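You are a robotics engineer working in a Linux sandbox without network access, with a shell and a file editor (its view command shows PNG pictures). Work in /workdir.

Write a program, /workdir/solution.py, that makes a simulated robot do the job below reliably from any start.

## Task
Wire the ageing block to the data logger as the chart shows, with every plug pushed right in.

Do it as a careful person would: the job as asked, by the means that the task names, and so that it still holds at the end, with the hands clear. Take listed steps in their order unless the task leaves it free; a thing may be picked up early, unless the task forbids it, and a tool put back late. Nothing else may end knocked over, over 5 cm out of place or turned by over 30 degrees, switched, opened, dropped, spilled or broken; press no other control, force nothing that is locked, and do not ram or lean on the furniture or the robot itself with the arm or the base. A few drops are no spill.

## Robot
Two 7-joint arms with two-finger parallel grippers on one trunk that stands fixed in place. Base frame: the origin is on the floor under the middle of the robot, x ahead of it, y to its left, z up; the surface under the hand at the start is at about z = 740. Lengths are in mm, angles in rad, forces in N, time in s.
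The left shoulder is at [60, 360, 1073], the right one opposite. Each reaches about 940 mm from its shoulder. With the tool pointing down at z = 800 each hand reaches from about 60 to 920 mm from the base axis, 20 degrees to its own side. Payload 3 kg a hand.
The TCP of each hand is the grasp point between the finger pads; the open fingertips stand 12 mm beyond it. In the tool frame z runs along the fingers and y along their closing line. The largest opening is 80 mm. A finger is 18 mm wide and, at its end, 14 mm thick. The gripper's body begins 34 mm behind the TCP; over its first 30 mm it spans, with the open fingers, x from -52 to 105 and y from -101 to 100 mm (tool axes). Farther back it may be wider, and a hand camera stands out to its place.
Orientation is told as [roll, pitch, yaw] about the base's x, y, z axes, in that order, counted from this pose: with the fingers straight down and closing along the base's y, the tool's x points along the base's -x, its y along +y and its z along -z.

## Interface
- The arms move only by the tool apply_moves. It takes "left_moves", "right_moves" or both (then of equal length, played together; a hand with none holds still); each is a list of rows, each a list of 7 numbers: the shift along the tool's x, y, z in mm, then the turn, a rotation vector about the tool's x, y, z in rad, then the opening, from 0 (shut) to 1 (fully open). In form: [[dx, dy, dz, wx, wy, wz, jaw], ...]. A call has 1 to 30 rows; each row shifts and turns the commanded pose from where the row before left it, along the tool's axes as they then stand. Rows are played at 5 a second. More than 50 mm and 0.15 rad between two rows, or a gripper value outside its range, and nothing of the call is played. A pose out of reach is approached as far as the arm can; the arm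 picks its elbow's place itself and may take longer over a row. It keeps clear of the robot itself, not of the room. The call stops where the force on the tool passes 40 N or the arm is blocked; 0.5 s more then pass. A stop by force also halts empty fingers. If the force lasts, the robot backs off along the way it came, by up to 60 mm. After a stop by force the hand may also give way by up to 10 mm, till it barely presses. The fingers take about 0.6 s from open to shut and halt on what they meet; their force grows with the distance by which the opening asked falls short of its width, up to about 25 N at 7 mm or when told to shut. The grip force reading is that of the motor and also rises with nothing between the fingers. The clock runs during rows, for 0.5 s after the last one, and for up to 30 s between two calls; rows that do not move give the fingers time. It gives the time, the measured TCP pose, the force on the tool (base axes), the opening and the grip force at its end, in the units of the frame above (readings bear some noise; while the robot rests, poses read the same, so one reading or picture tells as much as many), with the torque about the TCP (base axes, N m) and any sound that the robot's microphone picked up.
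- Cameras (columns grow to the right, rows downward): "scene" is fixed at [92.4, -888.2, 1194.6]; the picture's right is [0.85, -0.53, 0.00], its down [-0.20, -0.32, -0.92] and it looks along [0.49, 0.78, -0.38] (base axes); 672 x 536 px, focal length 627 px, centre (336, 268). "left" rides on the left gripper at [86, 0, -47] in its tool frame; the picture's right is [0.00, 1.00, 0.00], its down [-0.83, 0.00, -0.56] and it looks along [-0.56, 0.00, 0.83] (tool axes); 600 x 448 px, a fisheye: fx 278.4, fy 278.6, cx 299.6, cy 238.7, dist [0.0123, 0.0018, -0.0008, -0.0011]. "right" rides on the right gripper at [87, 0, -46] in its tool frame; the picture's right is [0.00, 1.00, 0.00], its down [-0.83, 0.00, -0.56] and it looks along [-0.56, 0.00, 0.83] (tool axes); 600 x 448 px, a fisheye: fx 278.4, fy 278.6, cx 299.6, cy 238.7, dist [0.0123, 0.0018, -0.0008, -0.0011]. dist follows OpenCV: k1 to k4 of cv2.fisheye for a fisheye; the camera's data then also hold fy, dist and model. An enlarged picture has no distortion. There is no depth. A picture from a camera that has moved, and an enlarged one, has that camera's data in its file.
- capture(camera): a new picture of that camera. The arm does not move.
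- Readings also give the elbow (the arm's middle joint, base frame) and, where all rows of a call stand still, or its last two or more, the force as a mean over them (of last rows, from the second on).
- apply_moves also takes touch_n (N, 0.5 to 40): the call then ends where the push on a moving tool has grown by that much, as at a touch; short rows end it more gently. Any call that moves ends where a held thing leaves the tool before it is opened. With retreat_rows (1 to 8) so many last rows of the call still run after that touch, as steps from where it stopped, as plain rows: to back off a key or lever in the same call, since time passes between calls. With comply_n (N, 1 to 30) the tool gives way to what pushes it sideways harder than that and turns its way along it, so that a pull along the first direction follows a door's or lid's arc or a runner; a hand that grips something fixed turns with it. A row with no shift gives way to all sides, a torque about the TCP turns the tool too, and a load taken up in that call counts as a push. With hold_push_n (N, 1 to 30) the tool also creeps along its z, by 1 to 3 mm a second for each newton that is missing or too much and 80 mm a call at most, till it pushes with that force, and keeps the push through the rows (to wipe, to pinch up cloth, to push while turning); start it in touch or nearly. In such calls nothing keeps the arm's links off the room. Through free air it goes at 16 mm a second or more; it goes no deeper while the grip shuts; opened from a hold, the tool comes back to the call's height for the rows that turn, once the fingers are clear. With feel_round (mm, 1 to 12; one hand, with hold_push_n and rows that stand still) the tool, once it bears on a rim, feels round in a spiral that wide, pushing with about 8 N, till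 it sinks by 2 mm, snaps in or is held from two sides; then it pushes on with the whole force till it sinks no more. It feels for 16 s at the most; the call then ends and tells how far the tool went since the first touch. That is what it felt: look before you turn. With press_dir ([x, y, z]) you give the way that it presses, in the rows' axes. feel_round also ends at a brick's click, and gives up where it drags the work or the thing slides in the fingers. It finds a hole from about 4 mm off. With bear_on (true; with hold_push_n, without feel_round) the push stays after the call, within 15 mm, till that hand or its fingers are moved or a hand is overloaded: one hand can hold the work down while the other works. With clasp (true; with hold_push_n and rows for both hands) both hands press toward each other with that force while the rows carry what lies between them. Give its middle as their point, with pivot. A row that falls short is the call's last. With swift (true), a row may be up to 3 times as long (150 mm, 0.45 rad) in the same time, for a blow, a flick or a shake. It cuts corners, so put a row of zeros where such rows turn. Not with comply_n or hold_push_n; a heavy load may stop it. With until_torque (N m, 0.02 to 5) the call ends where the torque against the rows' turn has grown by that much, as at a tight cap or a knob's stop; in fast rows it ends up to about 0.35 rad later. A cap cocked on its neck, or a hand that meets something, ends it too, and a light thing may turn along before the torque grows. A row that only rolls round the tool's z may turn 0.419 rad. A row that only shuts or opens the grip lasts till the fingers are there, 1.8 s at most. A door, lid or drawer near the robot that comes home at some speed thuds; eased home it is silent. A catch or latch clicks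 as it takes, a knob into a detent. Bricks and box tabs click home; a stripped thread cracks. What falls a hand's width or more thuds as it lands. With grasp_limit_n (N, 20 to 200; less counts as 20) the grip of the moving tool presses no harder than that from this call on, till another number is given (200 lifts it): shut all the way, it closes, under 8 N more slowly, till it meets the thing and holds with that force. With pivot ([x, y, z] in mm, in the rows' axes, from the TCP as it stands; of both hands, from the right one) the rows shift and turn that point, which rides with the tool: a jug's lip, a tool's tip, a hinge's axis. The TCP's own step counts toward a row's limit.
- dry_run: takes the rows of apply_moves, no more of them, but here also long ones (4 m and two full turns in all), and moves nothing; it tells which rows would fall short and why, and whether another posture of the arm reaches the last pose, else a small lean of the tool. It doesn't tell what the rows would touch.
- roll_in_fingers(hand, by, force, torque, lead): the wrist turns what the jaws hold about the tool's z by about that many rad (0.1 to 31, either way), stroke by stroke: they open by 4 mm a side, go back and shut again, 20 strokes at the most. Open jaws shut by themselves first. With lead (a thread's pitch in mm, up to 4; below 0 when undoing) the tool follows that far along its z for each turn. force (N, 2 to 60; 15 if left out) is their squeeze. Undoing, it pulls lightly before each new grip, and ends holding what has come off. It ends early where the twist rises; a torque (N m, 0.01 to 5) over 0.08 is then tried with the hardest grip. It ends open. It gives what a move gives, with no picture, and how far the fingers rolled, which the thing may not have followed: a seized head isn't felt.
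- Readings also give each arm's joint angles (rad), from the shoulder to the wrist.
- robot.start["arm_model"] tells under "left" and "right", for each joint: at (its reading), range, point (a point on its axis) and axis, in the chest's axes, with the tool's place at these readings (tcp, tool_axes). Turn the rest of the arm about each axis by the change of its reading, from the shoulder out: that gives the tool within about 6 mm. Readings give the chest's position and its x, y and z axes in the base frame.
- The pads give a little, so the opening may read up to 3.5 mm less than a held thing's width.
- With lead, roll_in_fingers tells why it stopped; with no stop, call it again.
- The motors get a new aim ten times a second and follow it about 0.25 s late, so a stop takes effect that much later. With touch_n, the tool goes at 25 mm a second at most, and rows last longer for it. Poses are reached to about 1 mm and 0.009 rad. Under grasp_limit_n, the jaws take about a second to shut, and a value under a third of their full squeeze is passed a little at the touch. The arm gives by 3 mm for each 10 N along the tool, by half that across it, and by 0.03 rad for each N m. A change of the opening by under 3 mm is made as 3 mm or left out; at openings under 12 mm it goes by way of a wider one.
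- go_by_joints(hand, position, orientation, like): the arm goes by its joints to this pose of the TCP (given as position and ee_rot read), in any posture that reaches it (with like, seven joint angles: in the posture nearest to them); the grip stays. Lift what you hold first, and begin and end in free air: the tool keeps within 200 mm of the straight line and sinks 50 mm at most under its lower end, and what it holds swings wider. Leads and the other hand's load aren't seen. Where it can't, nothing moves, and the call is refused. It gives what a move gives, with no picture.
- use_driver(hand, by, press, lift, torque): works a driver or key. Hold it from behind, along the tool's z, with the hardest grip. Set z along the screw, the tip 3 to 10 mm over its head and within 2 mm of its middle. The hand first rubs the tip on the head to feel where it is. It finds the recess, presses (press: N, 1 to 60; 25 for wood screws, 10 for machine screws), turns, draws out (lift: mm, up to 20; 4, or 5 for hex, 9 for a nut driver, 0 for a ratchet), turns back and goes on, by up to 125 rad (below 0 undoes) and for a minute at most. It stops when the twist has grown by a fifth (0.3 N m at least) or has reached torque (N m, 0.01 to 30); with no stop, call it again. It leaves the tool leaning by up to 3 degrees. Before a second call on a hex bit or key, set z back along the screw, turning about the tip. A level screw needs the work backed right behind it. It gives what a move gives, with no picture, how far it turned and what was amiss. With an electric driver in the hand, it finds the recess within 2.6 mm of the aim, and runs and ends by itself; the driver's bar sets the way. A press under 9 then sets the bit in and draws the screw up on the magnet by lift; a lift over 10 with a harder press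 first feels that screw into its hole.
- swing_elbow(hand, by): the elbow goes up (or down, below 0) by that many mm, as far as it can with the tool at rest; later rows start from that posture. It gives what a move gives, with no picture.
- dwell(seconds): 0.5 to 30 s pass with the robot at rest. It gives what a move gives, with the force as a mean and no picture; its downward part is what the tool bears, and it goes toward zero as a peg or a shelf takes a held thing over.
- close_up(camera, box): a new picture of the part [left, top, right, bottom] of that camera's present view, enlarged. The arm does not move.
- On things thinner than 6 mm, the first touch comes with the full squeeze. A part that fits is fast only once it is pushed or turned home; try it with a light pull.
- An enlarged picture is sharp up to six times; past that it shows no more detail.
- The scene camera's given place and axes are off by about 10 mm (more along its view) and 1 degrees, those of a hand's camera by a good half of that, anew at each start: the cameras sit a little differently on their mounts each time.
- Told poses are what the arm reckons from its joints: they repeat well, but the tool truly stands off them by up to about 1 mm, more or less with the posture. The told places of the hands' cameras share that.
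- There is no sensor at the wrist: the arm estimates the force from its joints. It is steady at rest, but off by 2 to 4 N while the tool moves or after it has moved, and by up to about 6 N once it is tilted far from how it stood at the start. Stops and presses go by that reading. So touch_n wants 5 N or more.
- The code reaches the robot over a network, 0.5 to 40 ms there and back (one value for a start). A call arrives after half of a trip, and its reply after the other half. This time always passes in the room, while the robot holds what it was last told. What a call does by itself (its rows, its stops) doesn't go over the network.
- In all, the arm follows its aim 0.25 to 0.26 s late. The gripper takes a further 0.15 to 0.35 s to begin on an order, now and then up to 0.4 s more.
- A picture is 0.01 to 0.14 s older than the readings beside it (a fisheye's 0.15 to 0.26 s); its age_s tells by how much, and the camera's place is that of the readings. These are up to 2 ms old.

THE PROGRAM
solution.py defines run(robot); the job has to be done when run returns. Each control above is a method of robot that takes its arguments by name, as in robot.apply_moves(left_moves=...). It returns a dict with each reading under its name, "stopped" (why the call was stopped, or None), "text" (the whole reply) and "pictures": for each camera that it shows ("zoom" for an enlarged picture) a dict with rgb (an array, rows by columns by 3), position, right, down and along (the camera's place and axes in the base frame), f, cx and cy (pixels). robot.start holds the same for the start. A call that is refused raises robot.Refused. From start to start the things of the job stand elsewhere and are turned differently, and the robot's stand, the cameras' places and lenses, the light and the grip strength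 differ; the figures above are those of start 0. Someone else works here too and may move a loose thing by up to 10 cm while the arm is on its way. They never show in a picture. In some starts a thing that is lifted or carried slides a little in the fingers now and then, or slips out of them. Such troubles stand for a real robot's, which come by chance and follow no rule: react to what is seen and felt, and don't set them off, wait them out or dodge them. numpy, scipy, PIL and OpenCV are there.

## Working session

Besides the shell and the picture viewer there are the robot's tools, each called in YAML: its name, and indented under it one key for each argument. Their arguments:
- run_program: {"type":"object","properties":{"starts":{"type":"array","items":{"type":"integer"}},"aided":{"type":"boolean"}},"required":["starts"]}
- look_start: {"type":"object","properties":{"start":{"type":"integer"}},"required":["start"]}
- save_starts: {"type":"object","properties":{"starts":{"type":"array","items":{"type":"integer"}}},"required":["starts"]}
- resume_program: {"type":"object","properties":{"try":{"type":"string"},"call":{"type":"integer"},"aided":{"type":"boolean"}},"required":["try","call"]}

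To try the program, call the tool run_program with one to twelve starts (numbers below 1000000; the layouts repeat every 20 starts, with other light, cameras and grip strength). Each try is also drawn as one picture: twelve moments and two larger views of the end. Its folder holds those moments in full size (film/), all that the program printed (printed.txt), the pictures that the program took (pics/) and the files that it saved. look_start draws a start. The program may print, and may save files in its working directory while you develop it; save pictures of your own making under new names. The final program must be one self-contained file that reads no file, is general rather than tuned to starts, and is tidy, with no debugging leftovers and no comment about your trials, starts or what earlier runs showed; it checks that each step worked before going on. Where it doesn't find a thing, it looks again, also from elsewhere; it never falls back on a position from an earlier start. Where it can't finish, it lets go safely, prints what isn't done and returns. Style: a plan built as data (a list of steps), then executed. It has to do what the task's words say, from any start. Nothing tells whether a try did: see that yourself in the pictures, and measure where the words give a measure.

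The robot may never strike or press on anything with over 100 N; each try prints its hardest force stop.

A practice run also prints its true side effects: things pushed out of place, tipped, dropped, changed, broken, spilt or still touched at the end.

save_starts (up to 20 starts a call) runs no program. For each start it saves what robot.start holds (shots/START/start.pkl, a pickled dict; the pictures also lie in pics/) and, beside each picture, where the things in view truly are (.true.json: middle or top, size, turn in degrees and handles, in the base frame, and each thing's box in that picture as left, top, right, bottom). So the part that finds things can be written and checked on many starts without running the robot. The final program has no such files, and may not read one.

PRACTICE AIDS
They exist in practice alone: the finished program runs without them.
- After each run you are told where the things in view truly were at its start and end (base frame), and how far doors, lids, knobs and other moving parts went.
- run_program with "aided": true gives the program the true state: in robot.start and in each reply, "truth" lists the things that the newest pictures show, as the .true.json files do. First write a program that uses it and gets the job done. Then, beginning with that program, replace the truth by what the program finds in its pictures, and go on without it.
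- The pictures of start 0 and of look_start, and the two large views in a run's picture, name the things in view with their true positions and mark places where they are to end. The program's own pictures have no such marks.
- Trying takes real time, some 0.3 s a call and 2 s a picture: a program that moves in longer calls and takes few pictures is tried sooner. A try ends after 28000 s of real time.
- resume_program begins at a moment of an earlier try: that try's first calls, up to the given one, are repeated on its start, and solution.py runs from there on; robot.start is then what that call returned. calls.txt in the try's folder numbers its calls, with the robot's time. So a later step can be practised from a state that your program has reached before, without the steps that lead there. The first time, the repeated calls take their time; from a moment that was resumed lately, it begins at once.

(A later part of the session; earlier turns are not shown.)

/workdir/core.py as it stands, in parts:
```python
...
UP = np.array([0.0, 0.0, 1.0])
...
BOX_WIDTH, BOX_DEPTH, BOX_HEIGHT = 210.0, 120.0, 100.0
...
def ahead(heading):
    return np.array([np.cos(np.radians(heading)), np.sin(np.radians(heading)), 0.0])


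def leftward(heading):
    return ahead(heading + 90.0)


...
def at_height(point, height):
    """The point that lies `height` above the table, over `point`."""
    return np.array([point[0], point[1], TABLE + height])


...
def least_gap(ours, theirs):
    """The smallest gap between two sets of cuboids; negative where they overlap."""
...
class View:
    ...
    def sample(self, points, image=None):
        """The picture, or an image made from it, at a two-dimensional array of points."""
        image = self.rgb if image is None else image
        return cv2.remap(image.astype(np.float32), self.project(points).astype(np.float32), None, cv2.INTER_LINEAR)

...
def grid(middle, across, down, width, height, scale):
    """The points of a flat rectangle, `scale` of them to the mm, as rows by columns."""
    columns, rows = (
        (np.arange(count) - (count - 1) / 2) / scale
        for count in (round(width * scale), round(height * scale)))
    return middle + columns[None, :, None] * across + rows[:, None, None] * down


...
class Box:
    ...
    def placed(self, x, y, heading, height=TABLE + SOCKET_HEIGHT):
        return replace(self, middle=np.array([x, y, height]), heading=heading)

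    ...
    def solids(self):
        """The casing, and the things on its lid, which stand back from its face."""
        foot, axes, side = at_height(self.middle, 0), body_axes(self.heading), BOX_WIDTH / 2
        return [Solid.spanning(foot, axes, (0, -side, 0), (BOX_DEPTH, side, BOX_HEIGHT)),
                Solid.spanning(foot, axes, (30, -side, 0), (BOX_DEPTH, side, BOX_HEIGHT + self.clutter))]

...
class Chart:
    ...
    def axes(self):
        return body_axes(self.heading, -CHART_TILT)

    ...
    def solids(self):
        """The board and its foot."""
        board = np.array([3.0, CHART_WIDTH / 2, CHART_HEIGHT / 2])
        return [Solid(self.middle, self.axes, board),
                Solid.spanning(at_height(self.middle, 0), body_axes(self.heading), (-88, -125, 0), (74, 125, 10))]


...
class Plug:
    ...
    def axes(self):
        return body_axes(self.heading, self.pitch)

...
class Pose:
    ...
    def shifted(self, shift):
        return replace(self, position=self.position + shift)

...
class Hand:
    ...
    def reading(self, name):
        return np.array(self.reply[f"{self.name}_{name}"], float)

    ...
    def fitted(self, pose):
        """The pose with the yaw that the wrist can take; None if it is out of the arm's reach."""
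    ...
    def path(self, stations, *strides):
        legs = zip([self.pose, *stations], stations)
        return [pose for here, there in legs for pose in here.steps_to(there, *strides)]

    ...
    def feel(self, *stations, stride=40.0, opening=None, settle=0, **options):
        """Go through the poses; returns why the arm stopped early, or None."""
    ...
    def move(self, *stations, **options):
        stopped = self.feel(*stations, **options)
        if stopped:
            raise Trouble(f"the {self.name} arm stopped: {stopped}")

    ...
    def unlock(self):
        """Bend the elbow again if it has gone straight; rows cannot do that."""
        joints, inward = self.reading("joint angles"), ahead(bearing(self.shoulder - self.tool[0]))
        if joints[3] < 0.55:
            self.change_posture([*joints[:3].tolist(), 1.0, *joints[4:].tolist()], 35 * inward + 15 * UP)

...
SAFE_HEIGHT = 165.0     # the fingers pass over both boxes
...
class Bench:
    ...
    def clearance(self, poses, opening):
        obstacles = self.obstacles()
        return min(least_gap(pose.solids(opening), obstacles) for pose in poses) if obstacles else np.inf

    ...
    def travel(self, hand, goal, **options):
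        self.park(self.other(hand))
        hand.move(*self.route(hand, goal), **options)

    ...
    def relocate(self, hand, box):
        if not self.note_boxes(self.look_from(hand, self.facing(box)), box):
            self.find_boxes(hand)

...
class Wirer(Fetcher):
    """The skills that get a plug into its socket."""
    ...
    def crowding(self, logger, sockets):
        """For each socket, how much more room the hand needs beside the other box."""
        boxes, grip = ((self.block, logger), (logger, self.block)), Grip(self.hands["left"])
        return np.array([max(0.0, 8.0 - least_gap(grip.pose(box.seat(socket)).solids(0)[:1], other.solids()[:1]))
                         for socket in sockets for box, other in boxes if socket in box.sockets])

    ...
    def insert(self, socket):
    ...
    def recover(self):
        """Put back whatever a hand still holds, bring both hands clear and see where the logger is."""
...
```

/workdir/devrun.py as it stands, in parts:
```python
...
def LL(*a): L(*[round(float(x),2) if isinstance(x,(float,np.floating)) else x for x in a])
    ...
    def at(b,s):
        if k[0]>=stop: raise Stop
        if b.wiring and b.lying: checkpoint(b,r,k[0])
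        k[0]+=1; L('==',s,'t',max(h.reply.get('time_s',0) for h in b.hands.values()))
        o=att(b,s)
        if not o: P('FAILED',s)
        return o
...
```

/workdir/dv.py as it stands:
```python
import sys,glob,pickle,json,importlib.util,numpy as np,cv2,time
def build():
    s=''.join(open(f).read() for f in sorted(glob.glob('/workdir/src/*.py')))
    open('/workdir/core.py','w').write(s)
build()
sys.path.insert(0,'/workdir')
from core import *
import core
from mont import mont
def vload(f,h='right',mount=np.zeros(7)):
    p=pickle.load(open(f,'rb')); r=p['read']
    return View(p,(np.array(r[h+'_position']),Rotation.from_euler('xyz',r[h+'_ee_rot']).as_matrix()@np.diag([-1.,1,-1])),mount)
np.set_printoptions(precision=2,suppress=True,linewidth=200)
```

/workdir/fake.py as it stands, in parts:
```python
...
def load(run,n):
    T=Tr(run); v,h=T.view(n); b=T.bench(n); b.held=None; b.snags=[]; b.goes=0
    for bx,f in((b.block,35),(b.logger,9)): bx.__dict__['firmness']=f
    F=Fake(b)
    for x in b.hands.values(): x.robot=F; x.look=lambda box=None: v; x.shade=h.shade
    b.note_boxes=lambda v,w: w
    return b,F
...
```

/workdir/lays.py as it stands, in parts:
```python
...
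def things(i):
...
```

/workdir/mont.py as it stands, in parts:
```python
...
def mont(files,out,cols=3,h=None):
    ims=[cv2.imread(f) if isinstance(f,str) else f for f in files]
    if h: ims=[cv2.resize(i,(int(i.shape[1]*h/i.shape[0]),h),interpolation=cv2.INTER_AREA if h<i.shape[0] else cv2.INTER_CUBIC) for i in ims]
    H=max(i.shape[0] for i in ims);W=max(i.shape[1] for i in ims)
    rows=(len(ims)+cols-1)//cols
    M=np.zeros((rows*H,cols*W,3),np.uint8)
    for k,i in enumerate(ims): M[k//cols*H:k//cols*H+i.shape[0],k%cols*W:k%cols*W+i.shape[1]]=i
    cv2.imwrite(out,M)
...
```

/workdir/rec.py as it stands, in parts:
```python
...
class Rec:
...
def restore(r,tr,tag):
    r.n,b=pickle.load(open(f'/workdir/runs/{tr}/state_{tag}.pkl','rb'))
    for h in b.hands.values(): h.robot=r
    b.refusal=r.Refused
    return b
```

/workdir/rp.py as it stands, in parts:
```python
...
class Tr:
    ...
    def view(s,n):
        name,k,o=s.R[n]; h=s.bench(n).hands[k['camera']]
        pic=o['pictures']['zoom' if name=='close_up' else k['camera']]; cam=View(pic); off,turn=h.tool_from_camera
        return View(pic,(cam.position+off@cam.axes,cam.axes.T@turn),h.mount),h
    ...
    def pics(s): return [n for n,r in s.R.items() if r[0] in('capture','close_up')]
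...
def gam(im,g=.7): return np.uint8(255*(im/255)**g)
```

```bash
cd /workdir && python lays.py && cat t33.py && cat t31.py && cat t28.py && cat ov2.py && cat lg; nproc
```

```text
from rp import *
def ex(run,k,sock):
    b=pickle.load(open(f'runs/{run}/state_{k}.pkl','rb'))[1]
    print(run,k,'block',b.block.middle[:2],round(b.block.heading),'logger',b.logger.middle[:2],round(b.logger.heading),'start',b.logger_start.middle[:2],round(b.logger_start.heading),'chart',b.chart.middle[:2],round(b.chart.heading))
    print('   crowd',b.crowding(b.logger,'12DE'),'gaps',[round(least_gap(b.logger.solids(),[s])) for s in b.block.solids()[:1]+b.chart.solids()],''.join(b.plugged))
    o=''
    for way,left in product((1,-1),range(-80,81,40)):
        s,e=b.logger.stroke(way,left,24)
        o+=f" {way}/{left}:{''.join(h.name[0] for h in b.hands.values() if h.fitted(s.at(165)) and h.fitted(e))}{b.clearance(s.at(165).steps_to(s,20),0):.0f}"
    print('  ',o)
ex('034_start46',16,'1'); ex('034_start48',7,'D'); ex('034_start51',7,'2'); ex('034_start49',19,'')
"""why no pick: t31.py run colour socket n..."""
from rp import *
def fingers(v):
    position,axes=v.tool
    return [Solid(position + axes @ [0, side * (40 + 14), -14], axes, np.array([11, 15, 26])) for side in (-1, 1)]
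def why(run,col,sock,lo,hi,mx=8):
    T=Tr(run); L=open(f'runs/{run}/log.txt').read().split('\n'); c=0
    for i,l in enumerate(L):
        if 'find_plugs/map_round capture' in l and lo<=(n:=int(l.split()[0][1:]))<=hi and c<mx:
            c+=1; v,h=T.view(n); b=T.bench(n)
            t=T.truth(n,'data logger')
            if t: hd=t[0]['yaw']+90; b.logger=b.logger.placed(*(np.array(t[0]['centre'])-60*ahead(hd))[:2],hd)
            t=TableMap(v,h.shade,b.obstacles()+fingers(v),380)
            for p in t.plugs(col):
                o=f'#{n} {p.centre[:2].round()} h{p.heading:.0f} {"SIDE"*p.on_side}'
                for pl in b.placers(sock):
                    for g in nose_grips(b.other(pl.hand)) if p.on_side else [pl]:
                        o+=f' | {g.hand.name[0]} low {b.in_the_way(t,t.low,g,p)} emp {b.in_the_way(t,t.empty,g,p)} fit {bool(g.on(p)):d} clr {b.clearance([g.pose(p)],29):.0f}'
                print(o)
            nxt=next((j for j in range(i+1,len(L)) if L[j].startswith('  > ') or L[j].startswith('!!')),i)
            for x in L[i:nxt]:
                if ' dry ' in x and 'every row' not in x: print('     ',x[:150]); break
if __name__=='__main__': why(*sys.argv[1:4],*map(int,sys.argv[4:]))
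import os,sys; sys.path.insert(0,'/workdir')
from replay import *
r=Replay(sys.argv[1]); os.makedirs('/tmp/w',exist_ok=True); os.chdir('/tmp/w'); open('log.txt','w')
import devrun
try: devrun.dev(r)
except (IndexError,AssertionError) as e: print('end of replay',e)
print(''.join(open('log.txt').readlines()[-5:]))
"""ov2.py run:from-to ... : maps with marks, skipping duplicates"""
from ov import *
import re
ims=[]
for a in sys.argv[1:]:
    run,_,rg=a.partition(':'); T=Tr(run); lo,hi=map(int,rg.split('-'))
    lines=open(f'runs/{run}/log.txt').read().split('\n')
    for i,l in enumerate(lines):
        if 'find_plugs/map_round capture' in l and lo<=int(l.split()[0][1:])<=hi:
            n=int(l.split()[0][1:]); im,px=flat(T,n,560,380); txt=''
            for l in lines[i+1:]:
                if 'find_plugs/map_round capture' in l: break
                if l.startswith('  > ') and 'held' not in l and 'expect' not in l:
                    pts=[[float(x) for x in m.replace(',',' ').split()] for m in re.findall(r'\[([^\]]*)\]',l)]; txt+=' '+l.split()[1]
                    for p in pts: cv2.circle(im,px(p),5,(255,0,255) if 'pull' in l else (255,255,0) if 'pick' in l else (0,0,0),2)
                    if len(pts)>1: cv2.line(im,px(pts[0]),px(pts[1]),(255,0,255),1)
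            cv2.putText(im,txt,(4,355),0,.55,(0,255,255),2)
            ims.append(im)
mont(ims[:16],'v/m.png',4 if len(ims)>6 else 3,300 if len(ims)>6 else 0)
#!/bin/bash
# lg run from to
sed -n "$2,$3p" /workdir/runs/$1/log.txt | sed 's/stopped in row \([0-9]*\) ([a-z]* hand): the force on the tool changed.*/TOUCH\1/; s/stopped in row \([0-9]*\) ([a-z]* hand): the force on the tool passed its limit at \([0-9]*\).*/FORCE\2/; s/, /,/g; s/; the commanded pose is now the measured one//; s/stopped in row [0-9]* ([a-z]* hand): //; s/array//g' | cut -c1-${4:-170}
2
```

View /workdir/v/m.png

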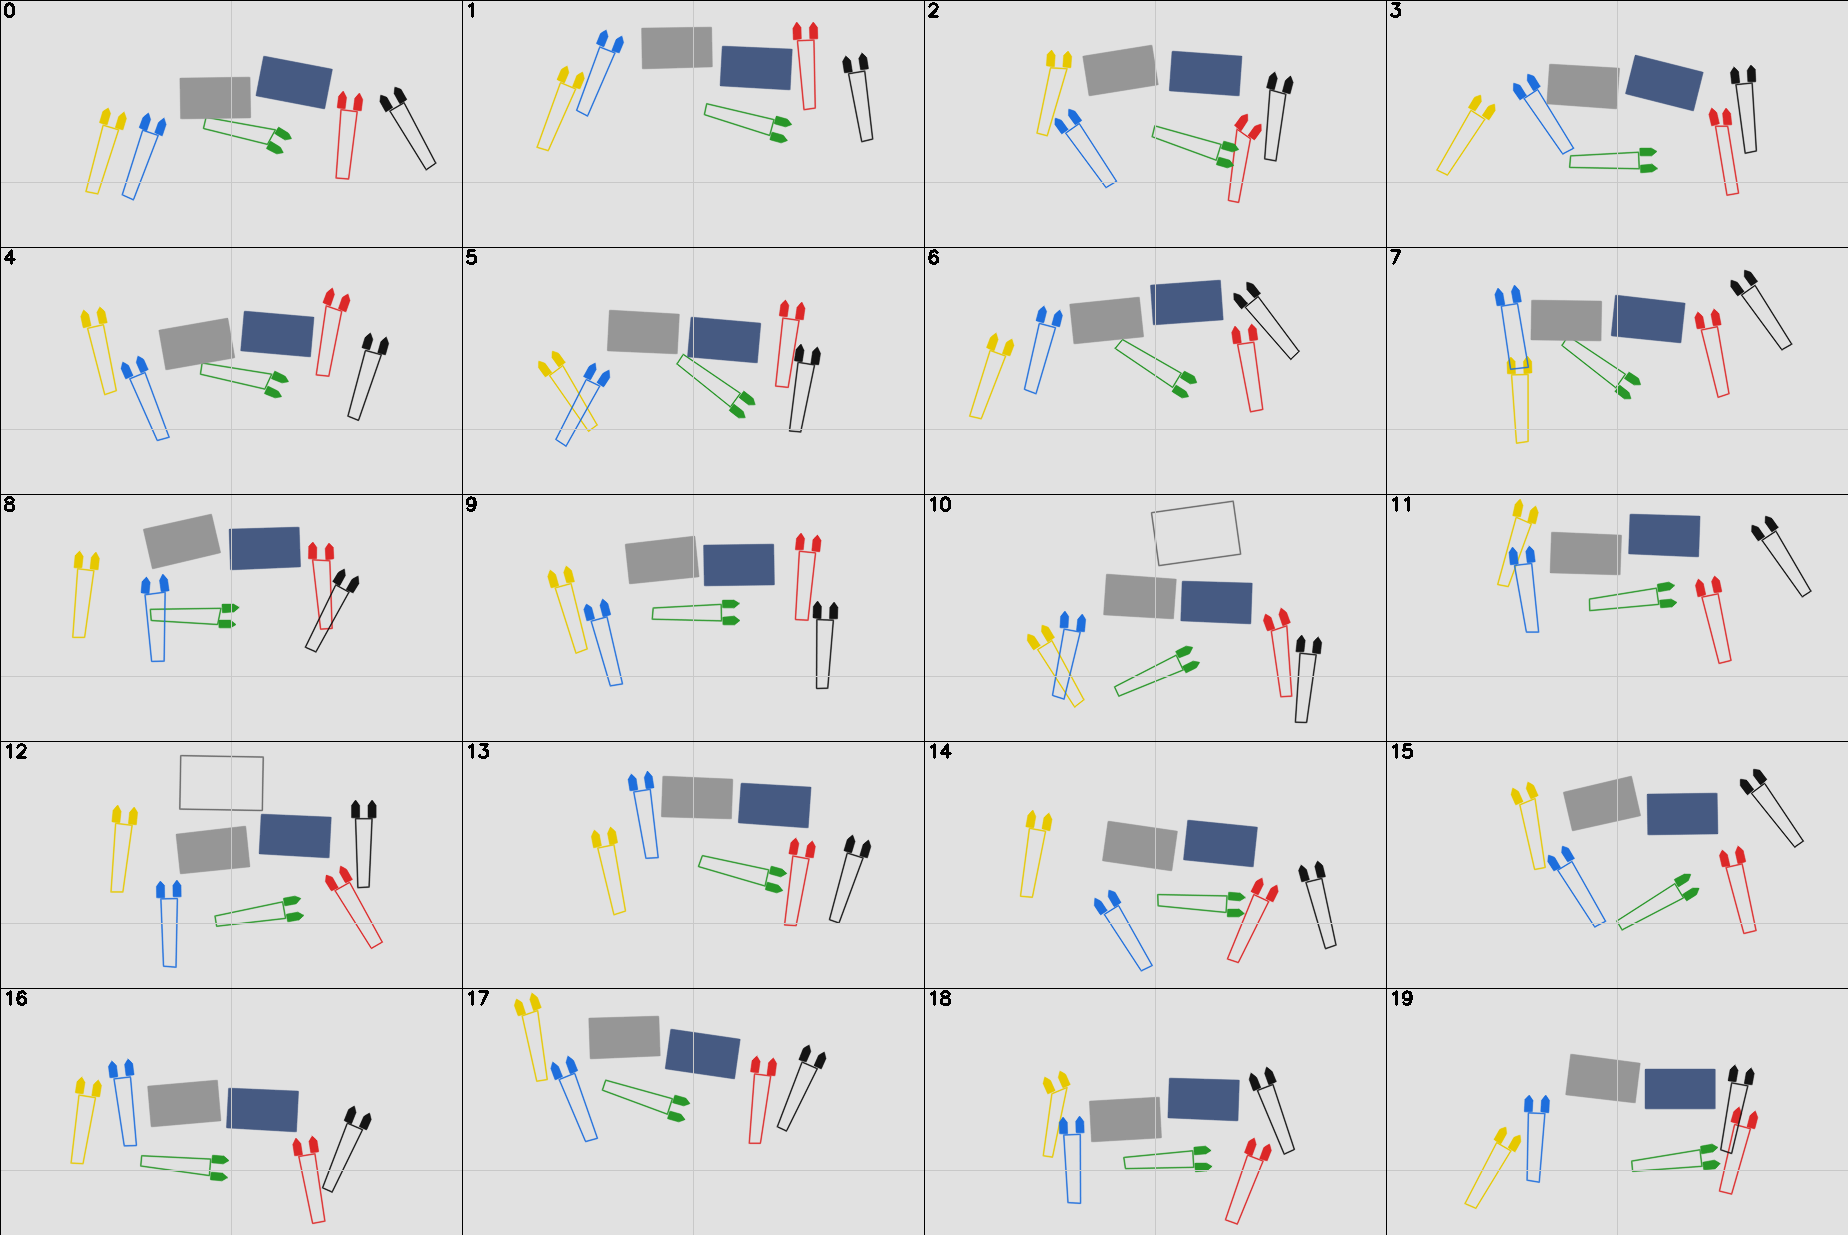

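```bash
cd /workdir && python t33.py; cat rp.py; cat ov.py; cat replay.py; grep -m3 -n "out of reach" runs/034_start50/log.txt | cut -c1-700
```

```text
034_start46 16 block [669.82 140.81] 6 logger [ 756.14 -108.13] 16 start [723.51 -98.43] 4 chart [977.16  30.72] -6
   crowd [16.62  0.    0.    0.  ] gaps [35, 12, 2] C42AD53EB
    1/-80:6 1/-40:6 1/0:6 1/40:6 1/80:-3 -1/-80:-31 -1/-40:-29 -1/0:-22 -1/40:-8 -1/80:6
034_start48 7 block [751.14 136.19] 15 logger [771.48 -96.05] -2 start [ 727.69 -104.27] 2 chart [1058.14   29.65] 14
   crowd [ 6.45  0.    3.68 13.77] gaps [26, 110, 76] C4
    1/-80:6 1/-40:6 1/0:6 1/40:6 1/80:6 -1/-80:6 -1/-40:6 -1/0:6 -1/40:6 -1/80:-3
034_start51 7 block [711.07  98.06] -1 logger [ 788.02 -149.13] 7 start [ 768.91 -139.45] -2 chart [1108.33 -105.47] 8
   crowd [25.71  6.91  0.    0.  ] gaps [28, 147, 113] C4
    1/-80:6 1/-40:6 1/0:6 1/40:-3 1/80:-3 -1/-80:6 -1/-40:6 -1/0:6 -1/40:6 -1/80:6
034_start49 19 block [692.46  90.34] 6 logger [ 717.17 -139.27] 1 start [ 678.31 -137.38] 2 chart [934.63 -74.47] -2
   crowd [7.32 3.73 0.   0.  ] gaps [21, 36, 4] CD52A3EB1
    1/-80:r6 1/-40:r6 1/0:r6 1/40:r6 1/80:r5 -1/-80:r-17 -1/-40:r-15 -1/0:-13 -1/40:-11 -1/80:-9
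from dv import *
class Tr:
    def __init__(s,run):
        s.run=run; f=open(f'/workdir/runs/{run}/rec.pkl','rb'); R=[]
        while 1:
            try: R.append(pickle.load(f))
            except Exception: break
        st=sorted((pickle.load(open(p,'rb')) for p in glob.glob(f'/workdir/runs/{run}/state_*.pkl')),key=lambda x:x[0])
        s.states=st; s.off=0
        l=next(l for l in open(f'/workdir/runs/{run}/log.txt') if l.startswith('#')); s.off=int(l.split()[0][1:])-1
        s.R={i+s.off:r for i,r in enumerate(R)}
    def bench(s,n): return [b for k,b in s.states if k<=n][-1] if s.states[0][0]<=n else s.states[0][1]
    def view(s,n):
        name,k,o=s.R[n]; h=s.bench(n).hands[k['camera']]
        pic=o['pictures']['zoom' if name=='close_up' else k['camera']]; cam=View(pic); off,turn=h.tool_from_camera
        return View(pic,(cam.position+off@cam.axes,cam.axes.T@turn),h.mount),h
    def truth(s,n,name=''): return [t for t in s.R[n][2].get('truth',[]) if name in t['name']]
    def pics(s): return [n for n,r in s.R.items() if r[0] in('capture','close_up')]
def bgr(v): return np.ascontiguousarray(v.rgb[...,::-1])
def draw(im,v,plug,col=(0,255,255),z=1):
    C=Solid(plug.centre,plug.axes,PLUG_HALF).corners()
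    for i in range(8):
        for b in(1,2,4):
            if i&b==0: cv2.line(im,*[tuple(np.int32((v.project(C[j])+.5)*z*16-8)) for j in(i,i|b)],col,1,cv2.LINE_AA,4)
def tplug(t):
    p=Plug(t['name'].split()[0],np.array(t['centre']),wrap(t['yaw']+90),t['tilt']-90.); p.centre=p.point(-4); return p
def gam(im,g=.7): return np.uint8(255*(im/255)**g)
"""ov.py run [n...]: rectified overhead maps (x up, y left) of find_plugs pictures"""
from rp import *
def flat(T,n,W=620,H=400):
    v,h=T.view(n); b=T.bench(n)
    c=at_height((b.forecourt[0]+20,v.position[1]),3)
    P=grid(c,np.array([0,-1,0]),np.array([-1,0,0]),W,H,1)
    im=gam(np.uint8(np.clip(v.sample(P)*v.shows(P)[...,None],0,255))[...,::-1].copy())
    cv2.putText(im,f'{T.run[4:]} #{n} y0={c[1]:.0f} x0={c[0]:.0f}',(4,H-6),0,.55,(0,0,255),2)
    return im,lambda p:(int(W/2-(p[1]-c[1])),int(H/2-(p[0]-c[0])))
if __name__=='__main__':
    ims=[]
    for a in sys.argv[1:]:
        run,_,ns=a.partition(':'); T=Tr(run)
        lines=open(f'runs/{run}/log.txt').read().split('\n')
        N=[int(x) for x in ns.split(',')] if ns else [int(l.split()[0][1:]) for l in lines if 'find_plugs/map_round capture' in l]
        for n in N:
            im,px=flat(T,n)
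            i=next(i for i,l in enumerate(lines) if l.startswith(f'#{n} '))
            for l in lines[i+1:]:
                if 'map_round capture' in l: break
                if l.startswith('  > ') and 'held' not in l:
                    import re
                    pts=[[float(x) for x in m.split(',')] for m in re.findall(r'\[([^\]]*)\]',l)]
                    for p in pts: cv2.circle(im,px(p),4,(255,0,255) if 'pull' in l else (255,255,0),1)
                    if len(pts)>1: cv2.line(im,px(pts[0]),px(pts[1]),(255,0,255),1)
            ims.append(im)
    mont(ims,'v/m.png',3)
"""replay recorded replies through the current code, as long as the calls are the same kind"""
from dv import *
class Replay:
    class Refused(Exception): pass
    def __init__(s,run):
        f=open(f'/workdir/runs/{run}/rec.pkl','rb'); s.R=[]
        while 1:
            try: s.R.append(pickle.load(f))
            except Exception: break
        s.start=s.R[0][2]; s.n=0
    def __getattr__(s,name):
        def call(**k):
            s.n+=1; assert s.R[s.n][0]==name,(s.n,name,s.R[s.n][0]); return s.R[s.n][2]
        return call
225:#201 manages/park r 9 [427.2, -211.2, 905.4] [0, -33, -2] F [-0.5, 1.2, -0.1] w 80.1  ["right hand out of reach, approached as far as the arm can: row 2 (row 2: the arm would meet the robot's body; short by 35.0 mm and 0.07 rad)"]
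233:#207 manages/park r 9 [427.3, -204.0, 902.4] [0, -34, -2] F [-0.8, 0.8, -2.6] w 80.1  ["right hand out of reach, approached as far as the arm can: row 1 (row 1: the arm would meet the robot's body; short by 5.0 mm and 0.017 rad)"]
238:#210 recover/park r 8 [418.2, -249.1, 923.9] [0, -29, -1] F [-0.5, 0.5, -0.9] w 80.1  ["right hand out of reach, approached as far as the arm can: row 2 (row 2: the arm would meet the robot's body; short by 25.0 mm and 0.052 rad)"]
```

```bash
cd /workdir
cat > t34.py <<'E'
from lays import *
import os
class R0:
    start=pickle.load(open('shots/0/start.pkl','rb'))
    class Refused(Exception): pass
def charts():
    out={}
    for f in sorted(glob.glob('runs/*/state_*.pkl')):
        i=int(f.split('start')[1].split('/')[0])%20
        if i in out: continue
        try: b=pickle.load(open(f,'rb'))[1]; out[i]=(b.chart.middle,b.chart.heading)
        except Exception as e: pass
    for i in range(20):
        for t in things(i):
            if 'chart' in t['name'] and i not in out: out[i]=(np.array(t['centre']),t['yaw']+90)
    return out
CH=charts()
def bench(i):
    b=Wirer(R0)
    for t in things(i):
        h=t.get('yaw',0)+90
        if t['name']=='ageing block': b.block=b.block.placed(*(np.array(t['centre'])-60*ahead(h))[:2],h)
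        if t['name']=='data logger': b.logger=b.logger.placed(*(np.array(t['centre'])-60*ahead(h))[:2],h)
    b.logger_start=b.logger
    b.chart=Chart(*CH[i]) if i in CH else Chart(at_height((b.block.centre+b.logger.centre)/2+[210,0,0],251),0)
    return b
if __name__=='__main__':
    for i in range(20):
        b=bench(i); l=b.logger
        corner=l.middle+105*leftward(l.heading)+15*ahead(l.heading)
        gap=-((corner-b.block.middle)@leftward(b.block.heading))-105
        print(i,'blk',b.block.middle[:2].round(),round(b.block.heading),'log',l.middle[:2].round(),round(l.heading),'crowd',b.crowding(l,'12DE').round(),'gap front %.0f least %.0f foot %.0f'%(gap,least_gap(l.solids(),b.block.solids()),least_gap(l.solids(),b.chart.solids())),i in CH)
E
python t34.py
```

```text
0 blk [594.  48.] 1 log [ 642. -179.] -11 crowd [26. 26.  0.  0.] gap front 23 least 20 foot 64 True
1 blk [747.  49.] 1 log [ 686. -187.] -3 crowd [ 0.  0. 21. 26.] gap front 26 least 29 foot 170 True
2 blk [678.  97.] 9 log [ 669. -148.] -4 crowd [ 0.  0. 13. 17.] gap front 36 least 37 foot 69 True
3 blk [630. 108.] -4 log [ 642. -127.] -14 crowd [26. 24.  0.  0.] gap front 28 least 26 foot 65 True
4 blk [598.  95.] 10 log [ 628. -134.] -5 crowd [19. 15.  0.  0.] gap front 28 least 24 foot 74 True
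5 blk [633. 155.] -3 log [610. -88.] -5 crowd [0. 0. 0. 0.] gap front 34 least 34 foot 125 True
6 blk [669. 142.] 6 log [723. -99.] 4 crowd [17. 12.  0.  0.] gap front 36 least 35 foot 34 True
7 blk [669. 156.] -1 log [673. -87.] -6 crowd [14. 12.  0.  0.] gap front 34 least 33 foot 87 True
8 blk [750. 137.] 13 log [ 727. -103.] 2 crowd [ 0.  0. 26. 26.] gap front 23 least 31 foot 126 True
9 blk [691.  89.] 6 log [ 676. -139.] 1 crowd [ 0.  0. 16. 17.] gap front 17 least 18 foot 45 True
10 blk [580.  51.] -4 log [ 564. -183.] -2 crowd [0. 0. 0. 0.] gap front 24 least 21 foot 62 True
11 blk [710.  98.] -2 log [ 767. -140.] -2 crowd [26. 20.  0.  0.] gap front 26 least 26 foot 118 True
12 blk [561.  50.] 6 log [ 604. -190.] -3 crowd [21. 18.  0.  0.] gap front 36 least 34 foot 18 True
13 blk [720.  -9.] -2 log [ 697. -242.] -4 crowd [0. 0. 3. 4.] gap front 24 least 24 foot 66 False
14 blk [574.  55.] -8 log [ 581. -191.] -6 crowd [18. 13.  0.  0.] gap front 32 least 30 foot 47 False
15 blk [704.  34.] 13 log [ 670. -198.] 1 crowd [ 0.  0. 26. 26.] gap front 13 least 23 foot 78 False
16 blk [542. 138.] 5 log [522. -91.] -3 crowd [ 0.  0. 15. 17.] gap front 19 least 20 foot 128 True
17 blk [743. 207.] 2 log [693. -20.] -8 crowd [ 0.  0. 20. 23.] gap front 19 least 23 foot 73 False
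18 blk [493.  88.] 3 log [ 555. -144.] -2 crowd [26. 26.  0.  0.] gap front 26 least 25 foot 27 False
19 blk [617.  51.] -7 log [ 585. -190.] 0 crowd [0. 0. 7. 7.] gap front 32 least 20 foot 78 False
```

```bash
cd /workdir && grep -m1 "checkpoint 4" runs/034_start51/log.txt runs/034_start46/log.txt runs/034_start44/log.txt runs/034_start49/log.txt runs/034_start48/log.txt; cat > x1.py <<'E'
from devrun import *
def stroke(box,side,left,length,tilt,height,about=0,roll=0,rise=0,gap=6):
    way=box.heading+side; half=(BOX_WIDTH if side%180 else BOX_DEPTH)/2
    t=np.radians(tilt); off=12*np.sin(t)+9*np.cos(t) if tilt>0 else 9/np.cos(t)-(100-height)*np.tan(t)
    p=at_height(box.centre-(half+off+gap)*ahead(way)+left*leftward(way),height)
    s=Pose(p,way+about,-tilt if about else tilt,roll)
    return s,s.shifted((length+gap+4)*ahead(way)+rise*length*UP)
def go(robot):
    r=Rec(robot); b=restore(r,'034_start51',4); h=b.hands['right']
    b.relocate(h,b.logger)
    for name,a in [('gap',dict(side=-90,left=-45,length=30,tilt=-4,height=92,about=180,roll=-10,gap=3)),
                   ('right',dict(side=90,left=45,length=30,tilt=-12,height=86)),
                   ('gap0',dict(side=-90,left=-45,length=30,tilt=0,height=94,about=180,roll=-10,gap=3,rise=.1)),
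                   ('right0',dict(side=90,left=45,length=30,tilt=0,height=90)),
                   ('tip79',dict(side=0,left=-70,length=15,tilt=20,height=79)),
                   ('tip79rise',dict(side=0,left=70,length=15,tilt=20,height=79,rise=.25)),
                   ('tip90rise',dict(side=0,left=-70,length=15,tilt=20,height=92,rise=.25)),
                   ('tip5',dict(side=0,left=50,length=15,tilt=5,height=90,rise=.25))]:
        s,e=stroke(b.logger,**a); f=h.fitted(s); old=b.logger
        LL('==',name,s.position,'fit',bool(f),'clear',b.clearance([s],0))
        if not f: continue
        e=replace(e,yaw=f.yaw); s=f
        try:
            b.travel(h,s.at(SAFE_HEIGHT),opening=0); h.move(s,stride=10,touch_n=12)
            st=h.feel(e,stride=4); LL('== stop',st,h.reading('force'))
            h.unlock(); h.move(s,s.at(SAFE_HEIGHT),stride=20); b.relocate(h,b.logger)
        except Trouble as t: LL('== trouble',t); b.recover()
        d=b.logger.centre-old.centre; w=old.heading+a['side']
        LL('== moved along',d@ahead(w),'left',d@leftward(w),'turn',b.logger.heading-old.heading)
E
cat > solution.py <<'E'
import sys; sys.path.insert(0,'/workdir')
from x1 import go
def run(robot): go(robot)
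E
python - <<'E'
import sys; sys.path.insert(0,'/workdir')
from t34 import *
import os; os.chdir('/tmp')
from x1 import stroke
b=bench(11); h=b.hands['right']
for left in(45,-45):
  for roll in(-10,0,10):
    s,e=stroke(b.logger,side=-90,left=left,length=30,tilt=-4,height=92,about=180,roll=roll,gap=3)
    print(left,roll,s.position,s.axes[:,2],bool(h.fitted(s)),bool(h.fitted(s.at(165))),b.clearance([s],0))
E
```

```text
runs/034_start51/log.txt:== checkpoint 4 call 35
runs/034_start46/log.txt:== checkpoint 4 call 34
runs/034_start44/log.txt:== checkpoint 4 call 34
runs/034_start49/log.txt:== checkpoint 4 call 35
runs/034_start48/log.txt:== checkpoint 4 call 39Traceback (most recent call last):
  File "<stdin>", line 5, in <module>
  File "/workdir/t34.py", line 20, in bench
    for t in things(i):
             ~~~~~~^^^
  File "/workdir/lays.py", line 5, in things
    T=json.load(open(f'data/{i}/truth.json'))
                ~~~~^^^^^^^^^^^^^^^^^^^^^^^^
FileNotFoundError: [Errno 2] No such file or directory: 'data/11/truth.json'
```

```bash
cd /workdir && python - <<'E'
from t34 import *
b=bench(11); h=b.hands['right']
import os; os.chdir('/tmp')
from x1 import stroke
for left in(45,-45):
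  for roll in(-10,0,10):
    s,e=stroke(b.logger,side=-90,left=left,length=30,tilt=-4,height=92,about=180,roll=roll,gap=3)
    print(left,roll,s.position,s.axes[:,2],bool(h.fitted(s)),bool(h.fitted(s.at(165))),b.clearance([s],0))
E
```

```text
45 -10 [876.1 -26.1 832. ] [ 0.2  0.1 -1. ] False False -5.083501586700095
45 0 [876.1 -26.1 832. ] [ 0.   0.1 -1. ] False False 3.2545327572195646
45 10 [876.1 -26.1 832. ] [-0.2  0.1 -1. ] False False 2.7153908033505236
-45 -10 [786.1 -22.9 832. ] [ 0.2  0.1 -1. ] True True 0.7285492747543145
-45 0 [786.1 -22.9 832. ] [ 0.   0.1 -1. ] False False 3.2545327572195646
-45 10 [786.1 -22.9 832. ] [-0.2  0.1 -1. ] False False 0.6519353822259292
```

resume_program:
  try: "034_start51"
  call: 35
  aided: true

```text
start 51: the program ran to its end; ended at 193 s after 50 calls; force stops 2, the hardest at 40 N; side effects: none; picture: runs/035_start51/film.png
truly, at the start (base frame, mm): red lead middle [533.0, -304.0, 742.0]; red plug middle [664.0, -251.0, 746.0], turned -78.0 degrees; red plug middle [674.0, -300.0, 746.0], turned -78.0 degrees; yellow lead middle [763.0, 317.0, 743.0]; yellow plug middle [906.0, 301.0, 746.0], turned -102.0 degrees; yellow plug middle [886.0, 254.0, 746.0], turned -104.0 degrees; green lead middle [625.0, -10.0, 742.0]; green plug middle [670.0, -144.0, 746.0], turned -172.0 degrees; green plug middle [620.0, -151.0, 746.0], turned -172.0 degrees; blue lead middle [626.0, 270.0, 742.0]; blue plug middle [761.0, 314.0, 746.0], turned -84.0 degrees; blue plug middle [766.0, 264.0, 746.0], turned -83.0 degrees; black lead middle [731.0, -522.0, 742.0]; black plug middle [832.0, -424.0, 746.0], turned -56.0 degrees; black plug middle [860.0, -466.0, 746.0], turned -56.0 degrees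; data logger middle [827.0, -142.0, 790.0], turned -92.0 degrees
truly, at the end (base frame, mm): red lead middle [533.0, -304.0, 742.0]; red plug middle [664.0, -251.0, 746.0], turned -78.0 degrees; red plug middle [674.0, -300.0, 746.0], turned -78.0 degrees; yellow lead middle [763.0, 317.0, 743.0]; yellow plug middle [906.0, 301.0, 746.0], turned -102.0 degrees; yellow plug middle [886.0, 254.0, 746.0], turned -104.0 degrees; green lead middle [625.0, -10.0, 742.0]; green plug middle [670.0, -144.0, 746.0], turned -172.0 degrees; green plug middle [620.0, -151.0, 746.0], turned -172.0 degrees; blue lead middle [626.0, 270.0, 742.0]; blue plug middle [761.0, 314.0, 746.0], turned -84.0 degrees; blue plug middle [766.0, 264.0, 746.0], turned -83.0 degrees; black lead middle [731.0, -522.0, 742.0]; black plug middle [832.0, -424.0, 746.0], turned -56.0 degrees; black plug middle [860.0, -466.0, 746.0], turned -56.0 degrees; data logger middle [864.0, -142.0, 790.0], turned -88.0 degrees
```

```bash
cd /workdir && ./lg 035_start51 1 200 200 | grep -v capture
```

```text
#36 relocate r 10 [639.6,-133.0,890.6] [0,-38,-2] F [2.6,0.9,-0.9] w 80.1  
== gap [790.3 -22.4 832. ] fit True clear 0.48
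#38  r 17 [789.8,-21.6,905.3] [-10,-4,89] F [1.0,-0.8,-1.2] w 0.0  
#39  r 8 [789.7,-22.8,831.2] [-10,-4,89] F [1.7,-0.7,-0.4] w 0.0  
#40  r 10 [784.6,-51.0,833.3] [-10,-4,89] F [-2.0,16.5,0.4] w 0.0  
== stop None [-2.  16.5  0.4]
#41  r 6 [791.3,-26.3,904.2] [-10,-4,88] F [1.9,-0.4,-1.4] w 0.0  
#42 relocate r 19 [641.4,-135.8,889.7] [0,-38,-3] F [1.4,-0.4,0.9] w 0.0  
== moved along 22.9 left 1.88 turn 4.05
== right [ 791.1 -289.1  826. ] fit True clear 3.87
#44  r 19 [791.7,-290.9,905.3] [0,12,92] F [1.6,-0.9,-0.2] w 0.0  
#45  r 8 [790.7,-289.1,825.2] [0,12,92] F [1.1,-0.6,-1.2] w 0.0  
#46  r 10 [791.5,-256.6,828.1] [0,12,91] F [2.9,-12.4,3.6] w 0.0  
== stop None [  2.9 -12.4   3.6]
#47  r 6 [790.9,-286.1,903.7] [0,12,92] F [1.2,-1.2,-1.7] w 0.0  
#48 relocate r 20 [641.5,-169.4,890.2] [0,-38,2] F [2.3,0.0,0.4] w 0.0  
== moved along 25.91 left -4.12 turn -2.42
== gap0 [791.2 -21.1 834. ] fit True clear 0.52
#50  r 17 [790.7,-19.4,904.5] [-10,0,89] F [1.4,-0.5,-0.7] w 0.0  
#51  r 8 [790.8,-19.9,833.6] [-10,0,90] F [1.3,1.3,-0.3] w 0.0  
#52  r 10 [787.9,-52.0,834.6] [-10,0,90] F [-2.9,9.9,-4.8] w 0.0  
== stop None [-2.9  9.9 -4.8]
#53  r 6 [793.1,-23.7,906.4] [-10,0,89] F [0.8,0.2,-0.7] w 0.0  
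#54 relocate r 20 [645.8,-138.8,890.2] [0,-38,0] F [1.8,0.0,-0.6] w 0.0  
== moved along 25.7 left 3.42 turn 3.21
== right0 [ 799.1 -286.2  830. ] fit True clear 4.0
#56  r 17 [798.4,-287.3,905.0] [0,0,93] F [0.3,-0.6,-1.1] w 0.0  
#57  r 8 [798.5,-286.4,829.5] [0,0,93] F [1.5,0.1,-1.1] w 0.0  
#58  r 11 [798.2,-257.5,830.1] [0,0,92] F [-3.2,-17.1,2.9] w 0.0  
== stop None [ -3.2 -17.1   2.9]
#59  r 6 [798.1,-281.6,904.3] [0,0,93] F [1.2,-0.1,0.2] w 0.0  
#60 relocate r 19 [648.3,-171.1,890.5] [0,-38,3] F [2.3,-0.2,-1.0] w 0.0  
== moved along 22.59 left -3.38 turn -2.25
== tip79 [ 762.7 -212.1  819. ] fit True clear 6.0
#62  r 4 [762.5,-210.6,904.7] [0,-20,1] F [0.4,0.4,-0.5] w 0.0  
#63  r 9 [762.3,-211.3,818.5] [0,-20,1] F [1.7,0.5,-0.3] w 0.0  
#64  r 7 [767.6,-213.2,819.0] [0,-20,1] F [2.3,-1.0,-0.3] w 0.0 FORCE40
== stop FORCE40
#65  r 6 [763.3,-212.5,904.4] [0,-20,1] F [1.0,0.4,-1.9] w 0.0  
#66 relocate r 6 [650.8,-142.0,889.6] [0,-38,0] F [2.1,0.7,-1.4] w 0.0  
== moved along 1.19 left -0.45 turn 0.34
== tip79rise [762.3 -73.  819. ] fit True clear -10.08
#68  r 4 [762.8,-72.9,905.1] [0,-20,1] F [0.6,0.5,-0.3] w 0.0  
#69  r 9 [763.1,-71.9,822.2] [1,-20,1] F [2.0,2.9,5.9] w 0.0  
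#70  r 7 [764.7,-71.1,822.6] [1,-21,1] F [1.1,0.8,-0.2] w 0.0 FORCE40
== stop FORCE40
#71  r 6 [762.6,-73.8,905.3] [-1,-20,1] F [0.5,0.4,-0.3] w 0.0  
#72 relocate r 6 [651.8,-144.2,890.4] [0,-38,1] F [2.3,0.6,0.6] w 0.0  
== moved along -0.37 left 0.15 turn 0.18
== tip90rise [ 764.1 -213.1  832. ] fit True clear 6.0
#74  r 4 [764.1,-212.5,905.3] [0,-20,1] F [0.2,1.2,-1.3] w 0.0  
#75  r 8 [764.5,-213.1,832.9] [0,-20,1] F [2.0,1.0,0.2] w 0.0  
#76  r 7 [786.5,-217.0,834.6] [0,-20,1] F [-10.1,-9.8,0.8] w 0.0  
== stop None [-10.1  -9.8   0.8]
#77  r 6 [765.5,-211.7,905.9] [0,-20,1] F [2.0,0.0,-1.3] w 0.0  
#78 relocate r 6 [651.6,-144.3,889.5] [0,-38,1] F [0.5,0.6,0.1] w 0.0  
== moved along 12.98 left -1.69 turn 6.15
== tip5 [ 772.8 -103.1  830. ] fit True clear 4.24
#80  r 5 [773.5,-103.4,905.0] [0,-5,7] F [1.3,-0.4,0.5] w 0.0  
#81  r 8 [772.1,-103.0,830.7] [0,-5,7] F [0.6,-0.6,-0.4] w 0.0  
#82  r 7 [792.5,-95.1,830.8] [0,-4,7] F [-11.4,4.2,-2.6] w 0.0  
== stop None [-11.4   4.2  -2.6]
#83  r 6 [775.0,-105.0,906.1] [0,-5,7] F [0.3,-0.6,-0.4] w 0.0  
#84 relocate r 7 [666.7,-168.0,890.5] [0,-38,7] F [3.3,0.1,-0.7] w 0.0  
== moved along 12.41 left 1.67 turn -5.46
```

```bash
cd /workdir && python - <<'E'
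from rp import *
T=Tr('034_start51')
ims=[]
for n in T.pics()[:14]:
    if T.R[n][0]=='capture' and 'left'==T.R[n][1]['camera']:
        ims.append((n,))
b=T.bench(40)
out=[]
for n in [n for n in T.pics() if n<40][1:5]:
    v,h=T.view(n)
    P=grid(at_height(b.block.centre,112),-leftward(b.block.heading),-ahead(b.block.heading),300,200,2)
    im=gam(np.uint8(np.clip(v.sample(P),0,255))[...,::-1].copy())
    cv2.rectangle(im,(300-210,200-120),(300+210,200+120),(0,255,255),1)
    out.append(im)
mont(out,'v/m.png',2)
E
```

```text
(no output)
```

View /workdir/v/m.png

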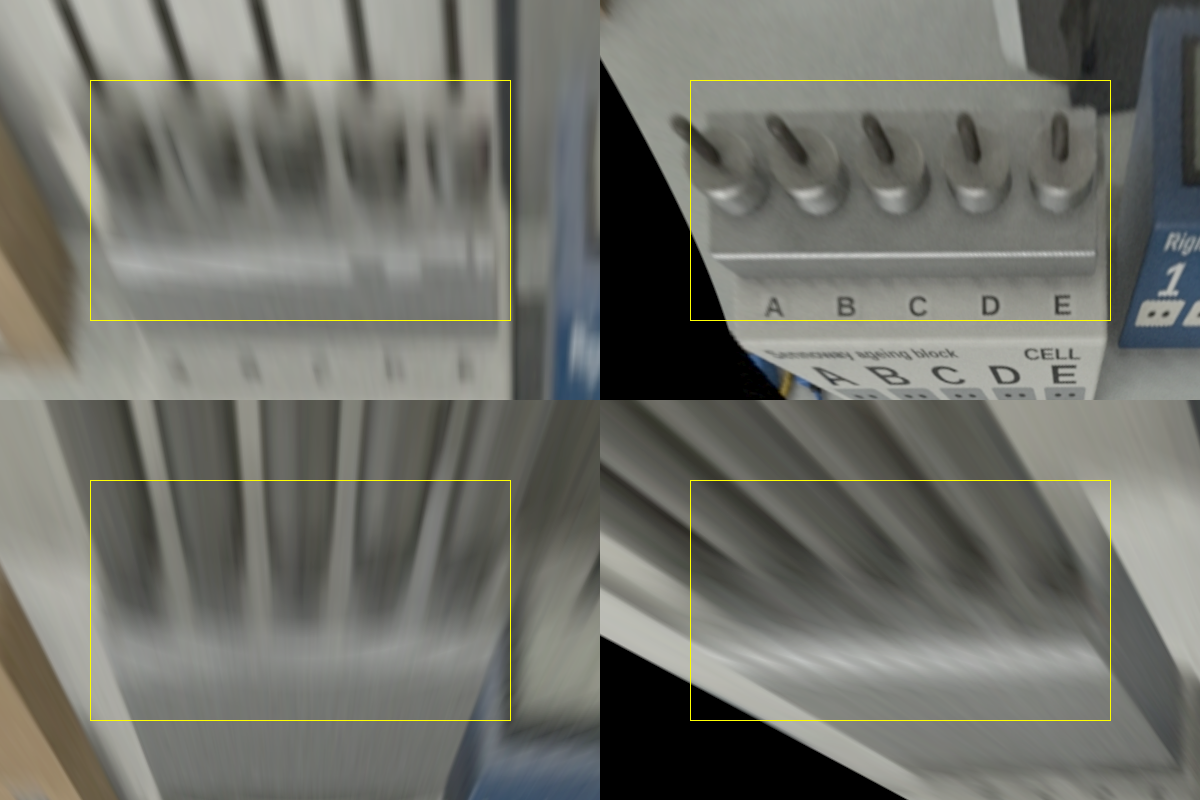

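```bash
cd /workdir && n=$(grep -n "neither plug nor cord" runs/034_start48/log.txt | head -1 | cut -d: -f1); ./lg 034_start48 $((n-52)) $((n+4)) 150 | grep -v " dry every"; cat t30.py
```

```text
#273 pull/set_opening l 5 [662.2,-30.5,753.0] [0,0,40] F [0.3,-0.8,1.4] w 0.0  
#274 pull/lay_down l 2 [662.5,-29.4,781.4] [0,0,40] F [0.7,-0.6,-0.5] w 0.0  
#275 pull/lay_down l 5 [662.4,-31.4,757.4] [0,0,40] F [0.1,-0.4,0.9] w 0.0  
#276 lay_down/set_opening l 5 [661.9,-30.4,757.2] [0,0,40] F [0.1,-0.2,0.7] w 9.9  
#277 pull/lay_down l 3 [662.3,-30.5,807.2] [0,0,40] F [1.3,-0.4,0.6] w 9.9  
#278 manages/park l 16 [368.8,468.2,1021.1] [0,0,0] F [0.2,-1.3,0.5] w 9.9  
#280 find_plugs/map_round r 16 [687.3,-14.0,970.9] [0,15,0] F [-0.4,0.2,-2.6] w 79.6  
#281 find_plugs/map_round capture right
#283 draw_out/map_round r 3 [649.1,-1.5,972.0] [0,15,0] F [1.8,-1.2,-1.8] w 79.6  
#284 draw_out/map_round capture right
  > pull left (([658.9,-38.7,753.5]),46,0) (([658.9,-38.7,766. ]),46,0) (([591. ,-21.5,766. ]),46,0)
#285 manages/park r 14 [369.8,-470.0,1020.0] [0,0,0] F [0.2,-1.2,-1.1] w 79.6  
#287 draw_out/pull l 16 [658.8,-38.0,838.3] [0,0,46] F [0.9,0.5,1.8] w 16.1  
#288 draw_out/pull l 6 [658.8,-39.1,773.6] [0,0,46] F [0.8,-0.5,0.8] w 16.1  
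#289 draw_out/pull l 5 [660.5,-38.9,756.9] [0,0,46] F [2.6,0.2,3.2] w 16.1 TOUCH5
#290 pull/set_opening l 5 [659.4,-39.2,756.7] [0,0,46] F [3.7,0.0,3.4] w 0.0  
#291 pull/lay_down l 2 [658.4,-38.8,781.3] [0,0,46] F [0.0,-0.6,0.8] w 0.0  
#292 pull/lay_down l 5 [660.0,-38.9,756.9] [0,0,46] F [0.1,-0.7,2.0] w 0.0  
#293 lay_down/set_opening l 5 [659.7,-38.9,756.4] [0,0,46] F [-0.1,-0.8,1.9] w 9.9  
#294 pull/lay_down l 3 [659.7,-39.1,807.2] [0,0,46] F [0.4,0.6,0.7] w 9.9  
#295 manages/park l 16 [371.0,470.9,1019.7] [0,0,0] F [1.4,-1.0,0.4] w 9.9  
#297 find_plugs/map_round r 16 [665.8,-20.8,973.7] [0,14,0] F [-1.0,-0.2,-2.9] w 79.6  
#298 find_plugs/map_round capture right
#300 draw_out/map_round r 3 [652.8,-4.9,973.5] [0,14,0] F [-0.6,-1.3,-1.0] w 79.6  
#301 draw_out/map_round capture right
  > pull left (([670.4,-33.5,755.5]),41,20) (([670.4,-33.5,766. ]),41,20) (([604.2,-10.8,766. ]),41,20)
#302 manages/park r 14 [370.3,-470.2,1020.6] [0,0,0] F [0.4,-0.3,-3.4] w 79.6  
#304 draw_out/pull l 16 [670.8,-32.8,840.2] [0,-20,41] F [1.1,0.4,1.7] w 16.1  
#305 draw_out/pull l 6 [670.3,-33.4,775.3] [0,-20,41] F [0.8,0.1,1.7] w 16.1  
#306 draw_out/pull l 4 [670.4,-33.2,754.9] [0,-20,41] F [0.9,0.5,2.5] w 16.1  
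#307 pull/set_opening l 5 [670.4,-33.1,754.8] [0,-20,41] F [1.0,0.5,2.3] w 0.0  
#308 pull/lay_down l 2 [670.3,-33.6,781.9] [0,-20,41] F [1.1,0.5,0.5] w 0.0  
#309 pull/lay_down l 5 [670.2,-34.0,757.1] [0,-20,41] F [0.6,1.0,2.4] w 0.0  
#310 lay_down/set_opening l 5 [670.3,-33.6,757.0] [0,-20,41] F [0.6,1.2,2.3] w 8.7  
#311 pull/lay_down l 3 [670.4,-33.2,806.5] [0,-20,41] F [0.6,-0.1,-0.2] w 8.7  
#312 manages/park l 16 [370.2,468.7,1016.7] [0,0,0] F [7.2,-8.4,-5.0] w 9.9  
#314 find_plugs/map_round r 16 [667.6,-18.2,971.4] [0,15,0] F [-0.2,-2.0,-0.7] w 79.6  
#315 find_plugs/map_round capture right
#316 manages/park r 14 [371.1,-470.5,1019.0] [0,0,0] F [-0.4,-0.5,-0.9] w 79.6  
#318 find_plugs/map_round l 12 [744.7,390.1,973.3] [0,15,0] F [1.4,-1.1,0.6] w 79.6  ['heard: thud']
#319 find_plugs/map_round capture left
#321 draw_out/map_round l 9 [618.3,166.6,974.4] [0,15,0] F [1.3,-0.7,0.8] w 79.6  
#322 draw_out/map_round capture left
!! connect red A: the red lead lies where the hands get at neither plug nor cord
  > recover
#323 attempt/recover l 1 [618.4,166.9,974.3] [0,15,0] F [1.3,-0.7,0.8] w 79.6  
#324 recover/park l 10 [370.1,470.0,1019.8] [0,0,0] F [1.1,0.8,1.2] w 79.6  
#325 attempt/recover r 1 [370.6,-470.1,1019.4] [0,0,0] F [0.7,-2.7,-2.9] w 79.6  
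"""logger/block truth over time, with actions"""
from rp import *
run=sys.argv[1]; lo,hi=map(int,sys.argv[2:4]); T=Tr(run); last=None
for l in open(f'runs/{run}/log.txt'):
    if l.startswith('#'):
        n=int(l.split()[0][1:])
        if lo<=n<=hi and 'capture' in l:
            t=T.truth(n,'data logger')
            if t:
                cur=(*t[0]['centre'][:2],t[0]['yaw']+90)
                if last is None or np.abs(np.subtract(cur,last)).max()>1.5: print('   logger',n,cur); last=cur
    elif 'n' in dir() and lo<=n<=hi and (l.startswith('== (') or l.startswith('!!') or l.startswith('  > nudge') or l.startswith('  > offer')or l.startswith('  > pull')): print(n,l.strip()[:110].replace('array',''))
```

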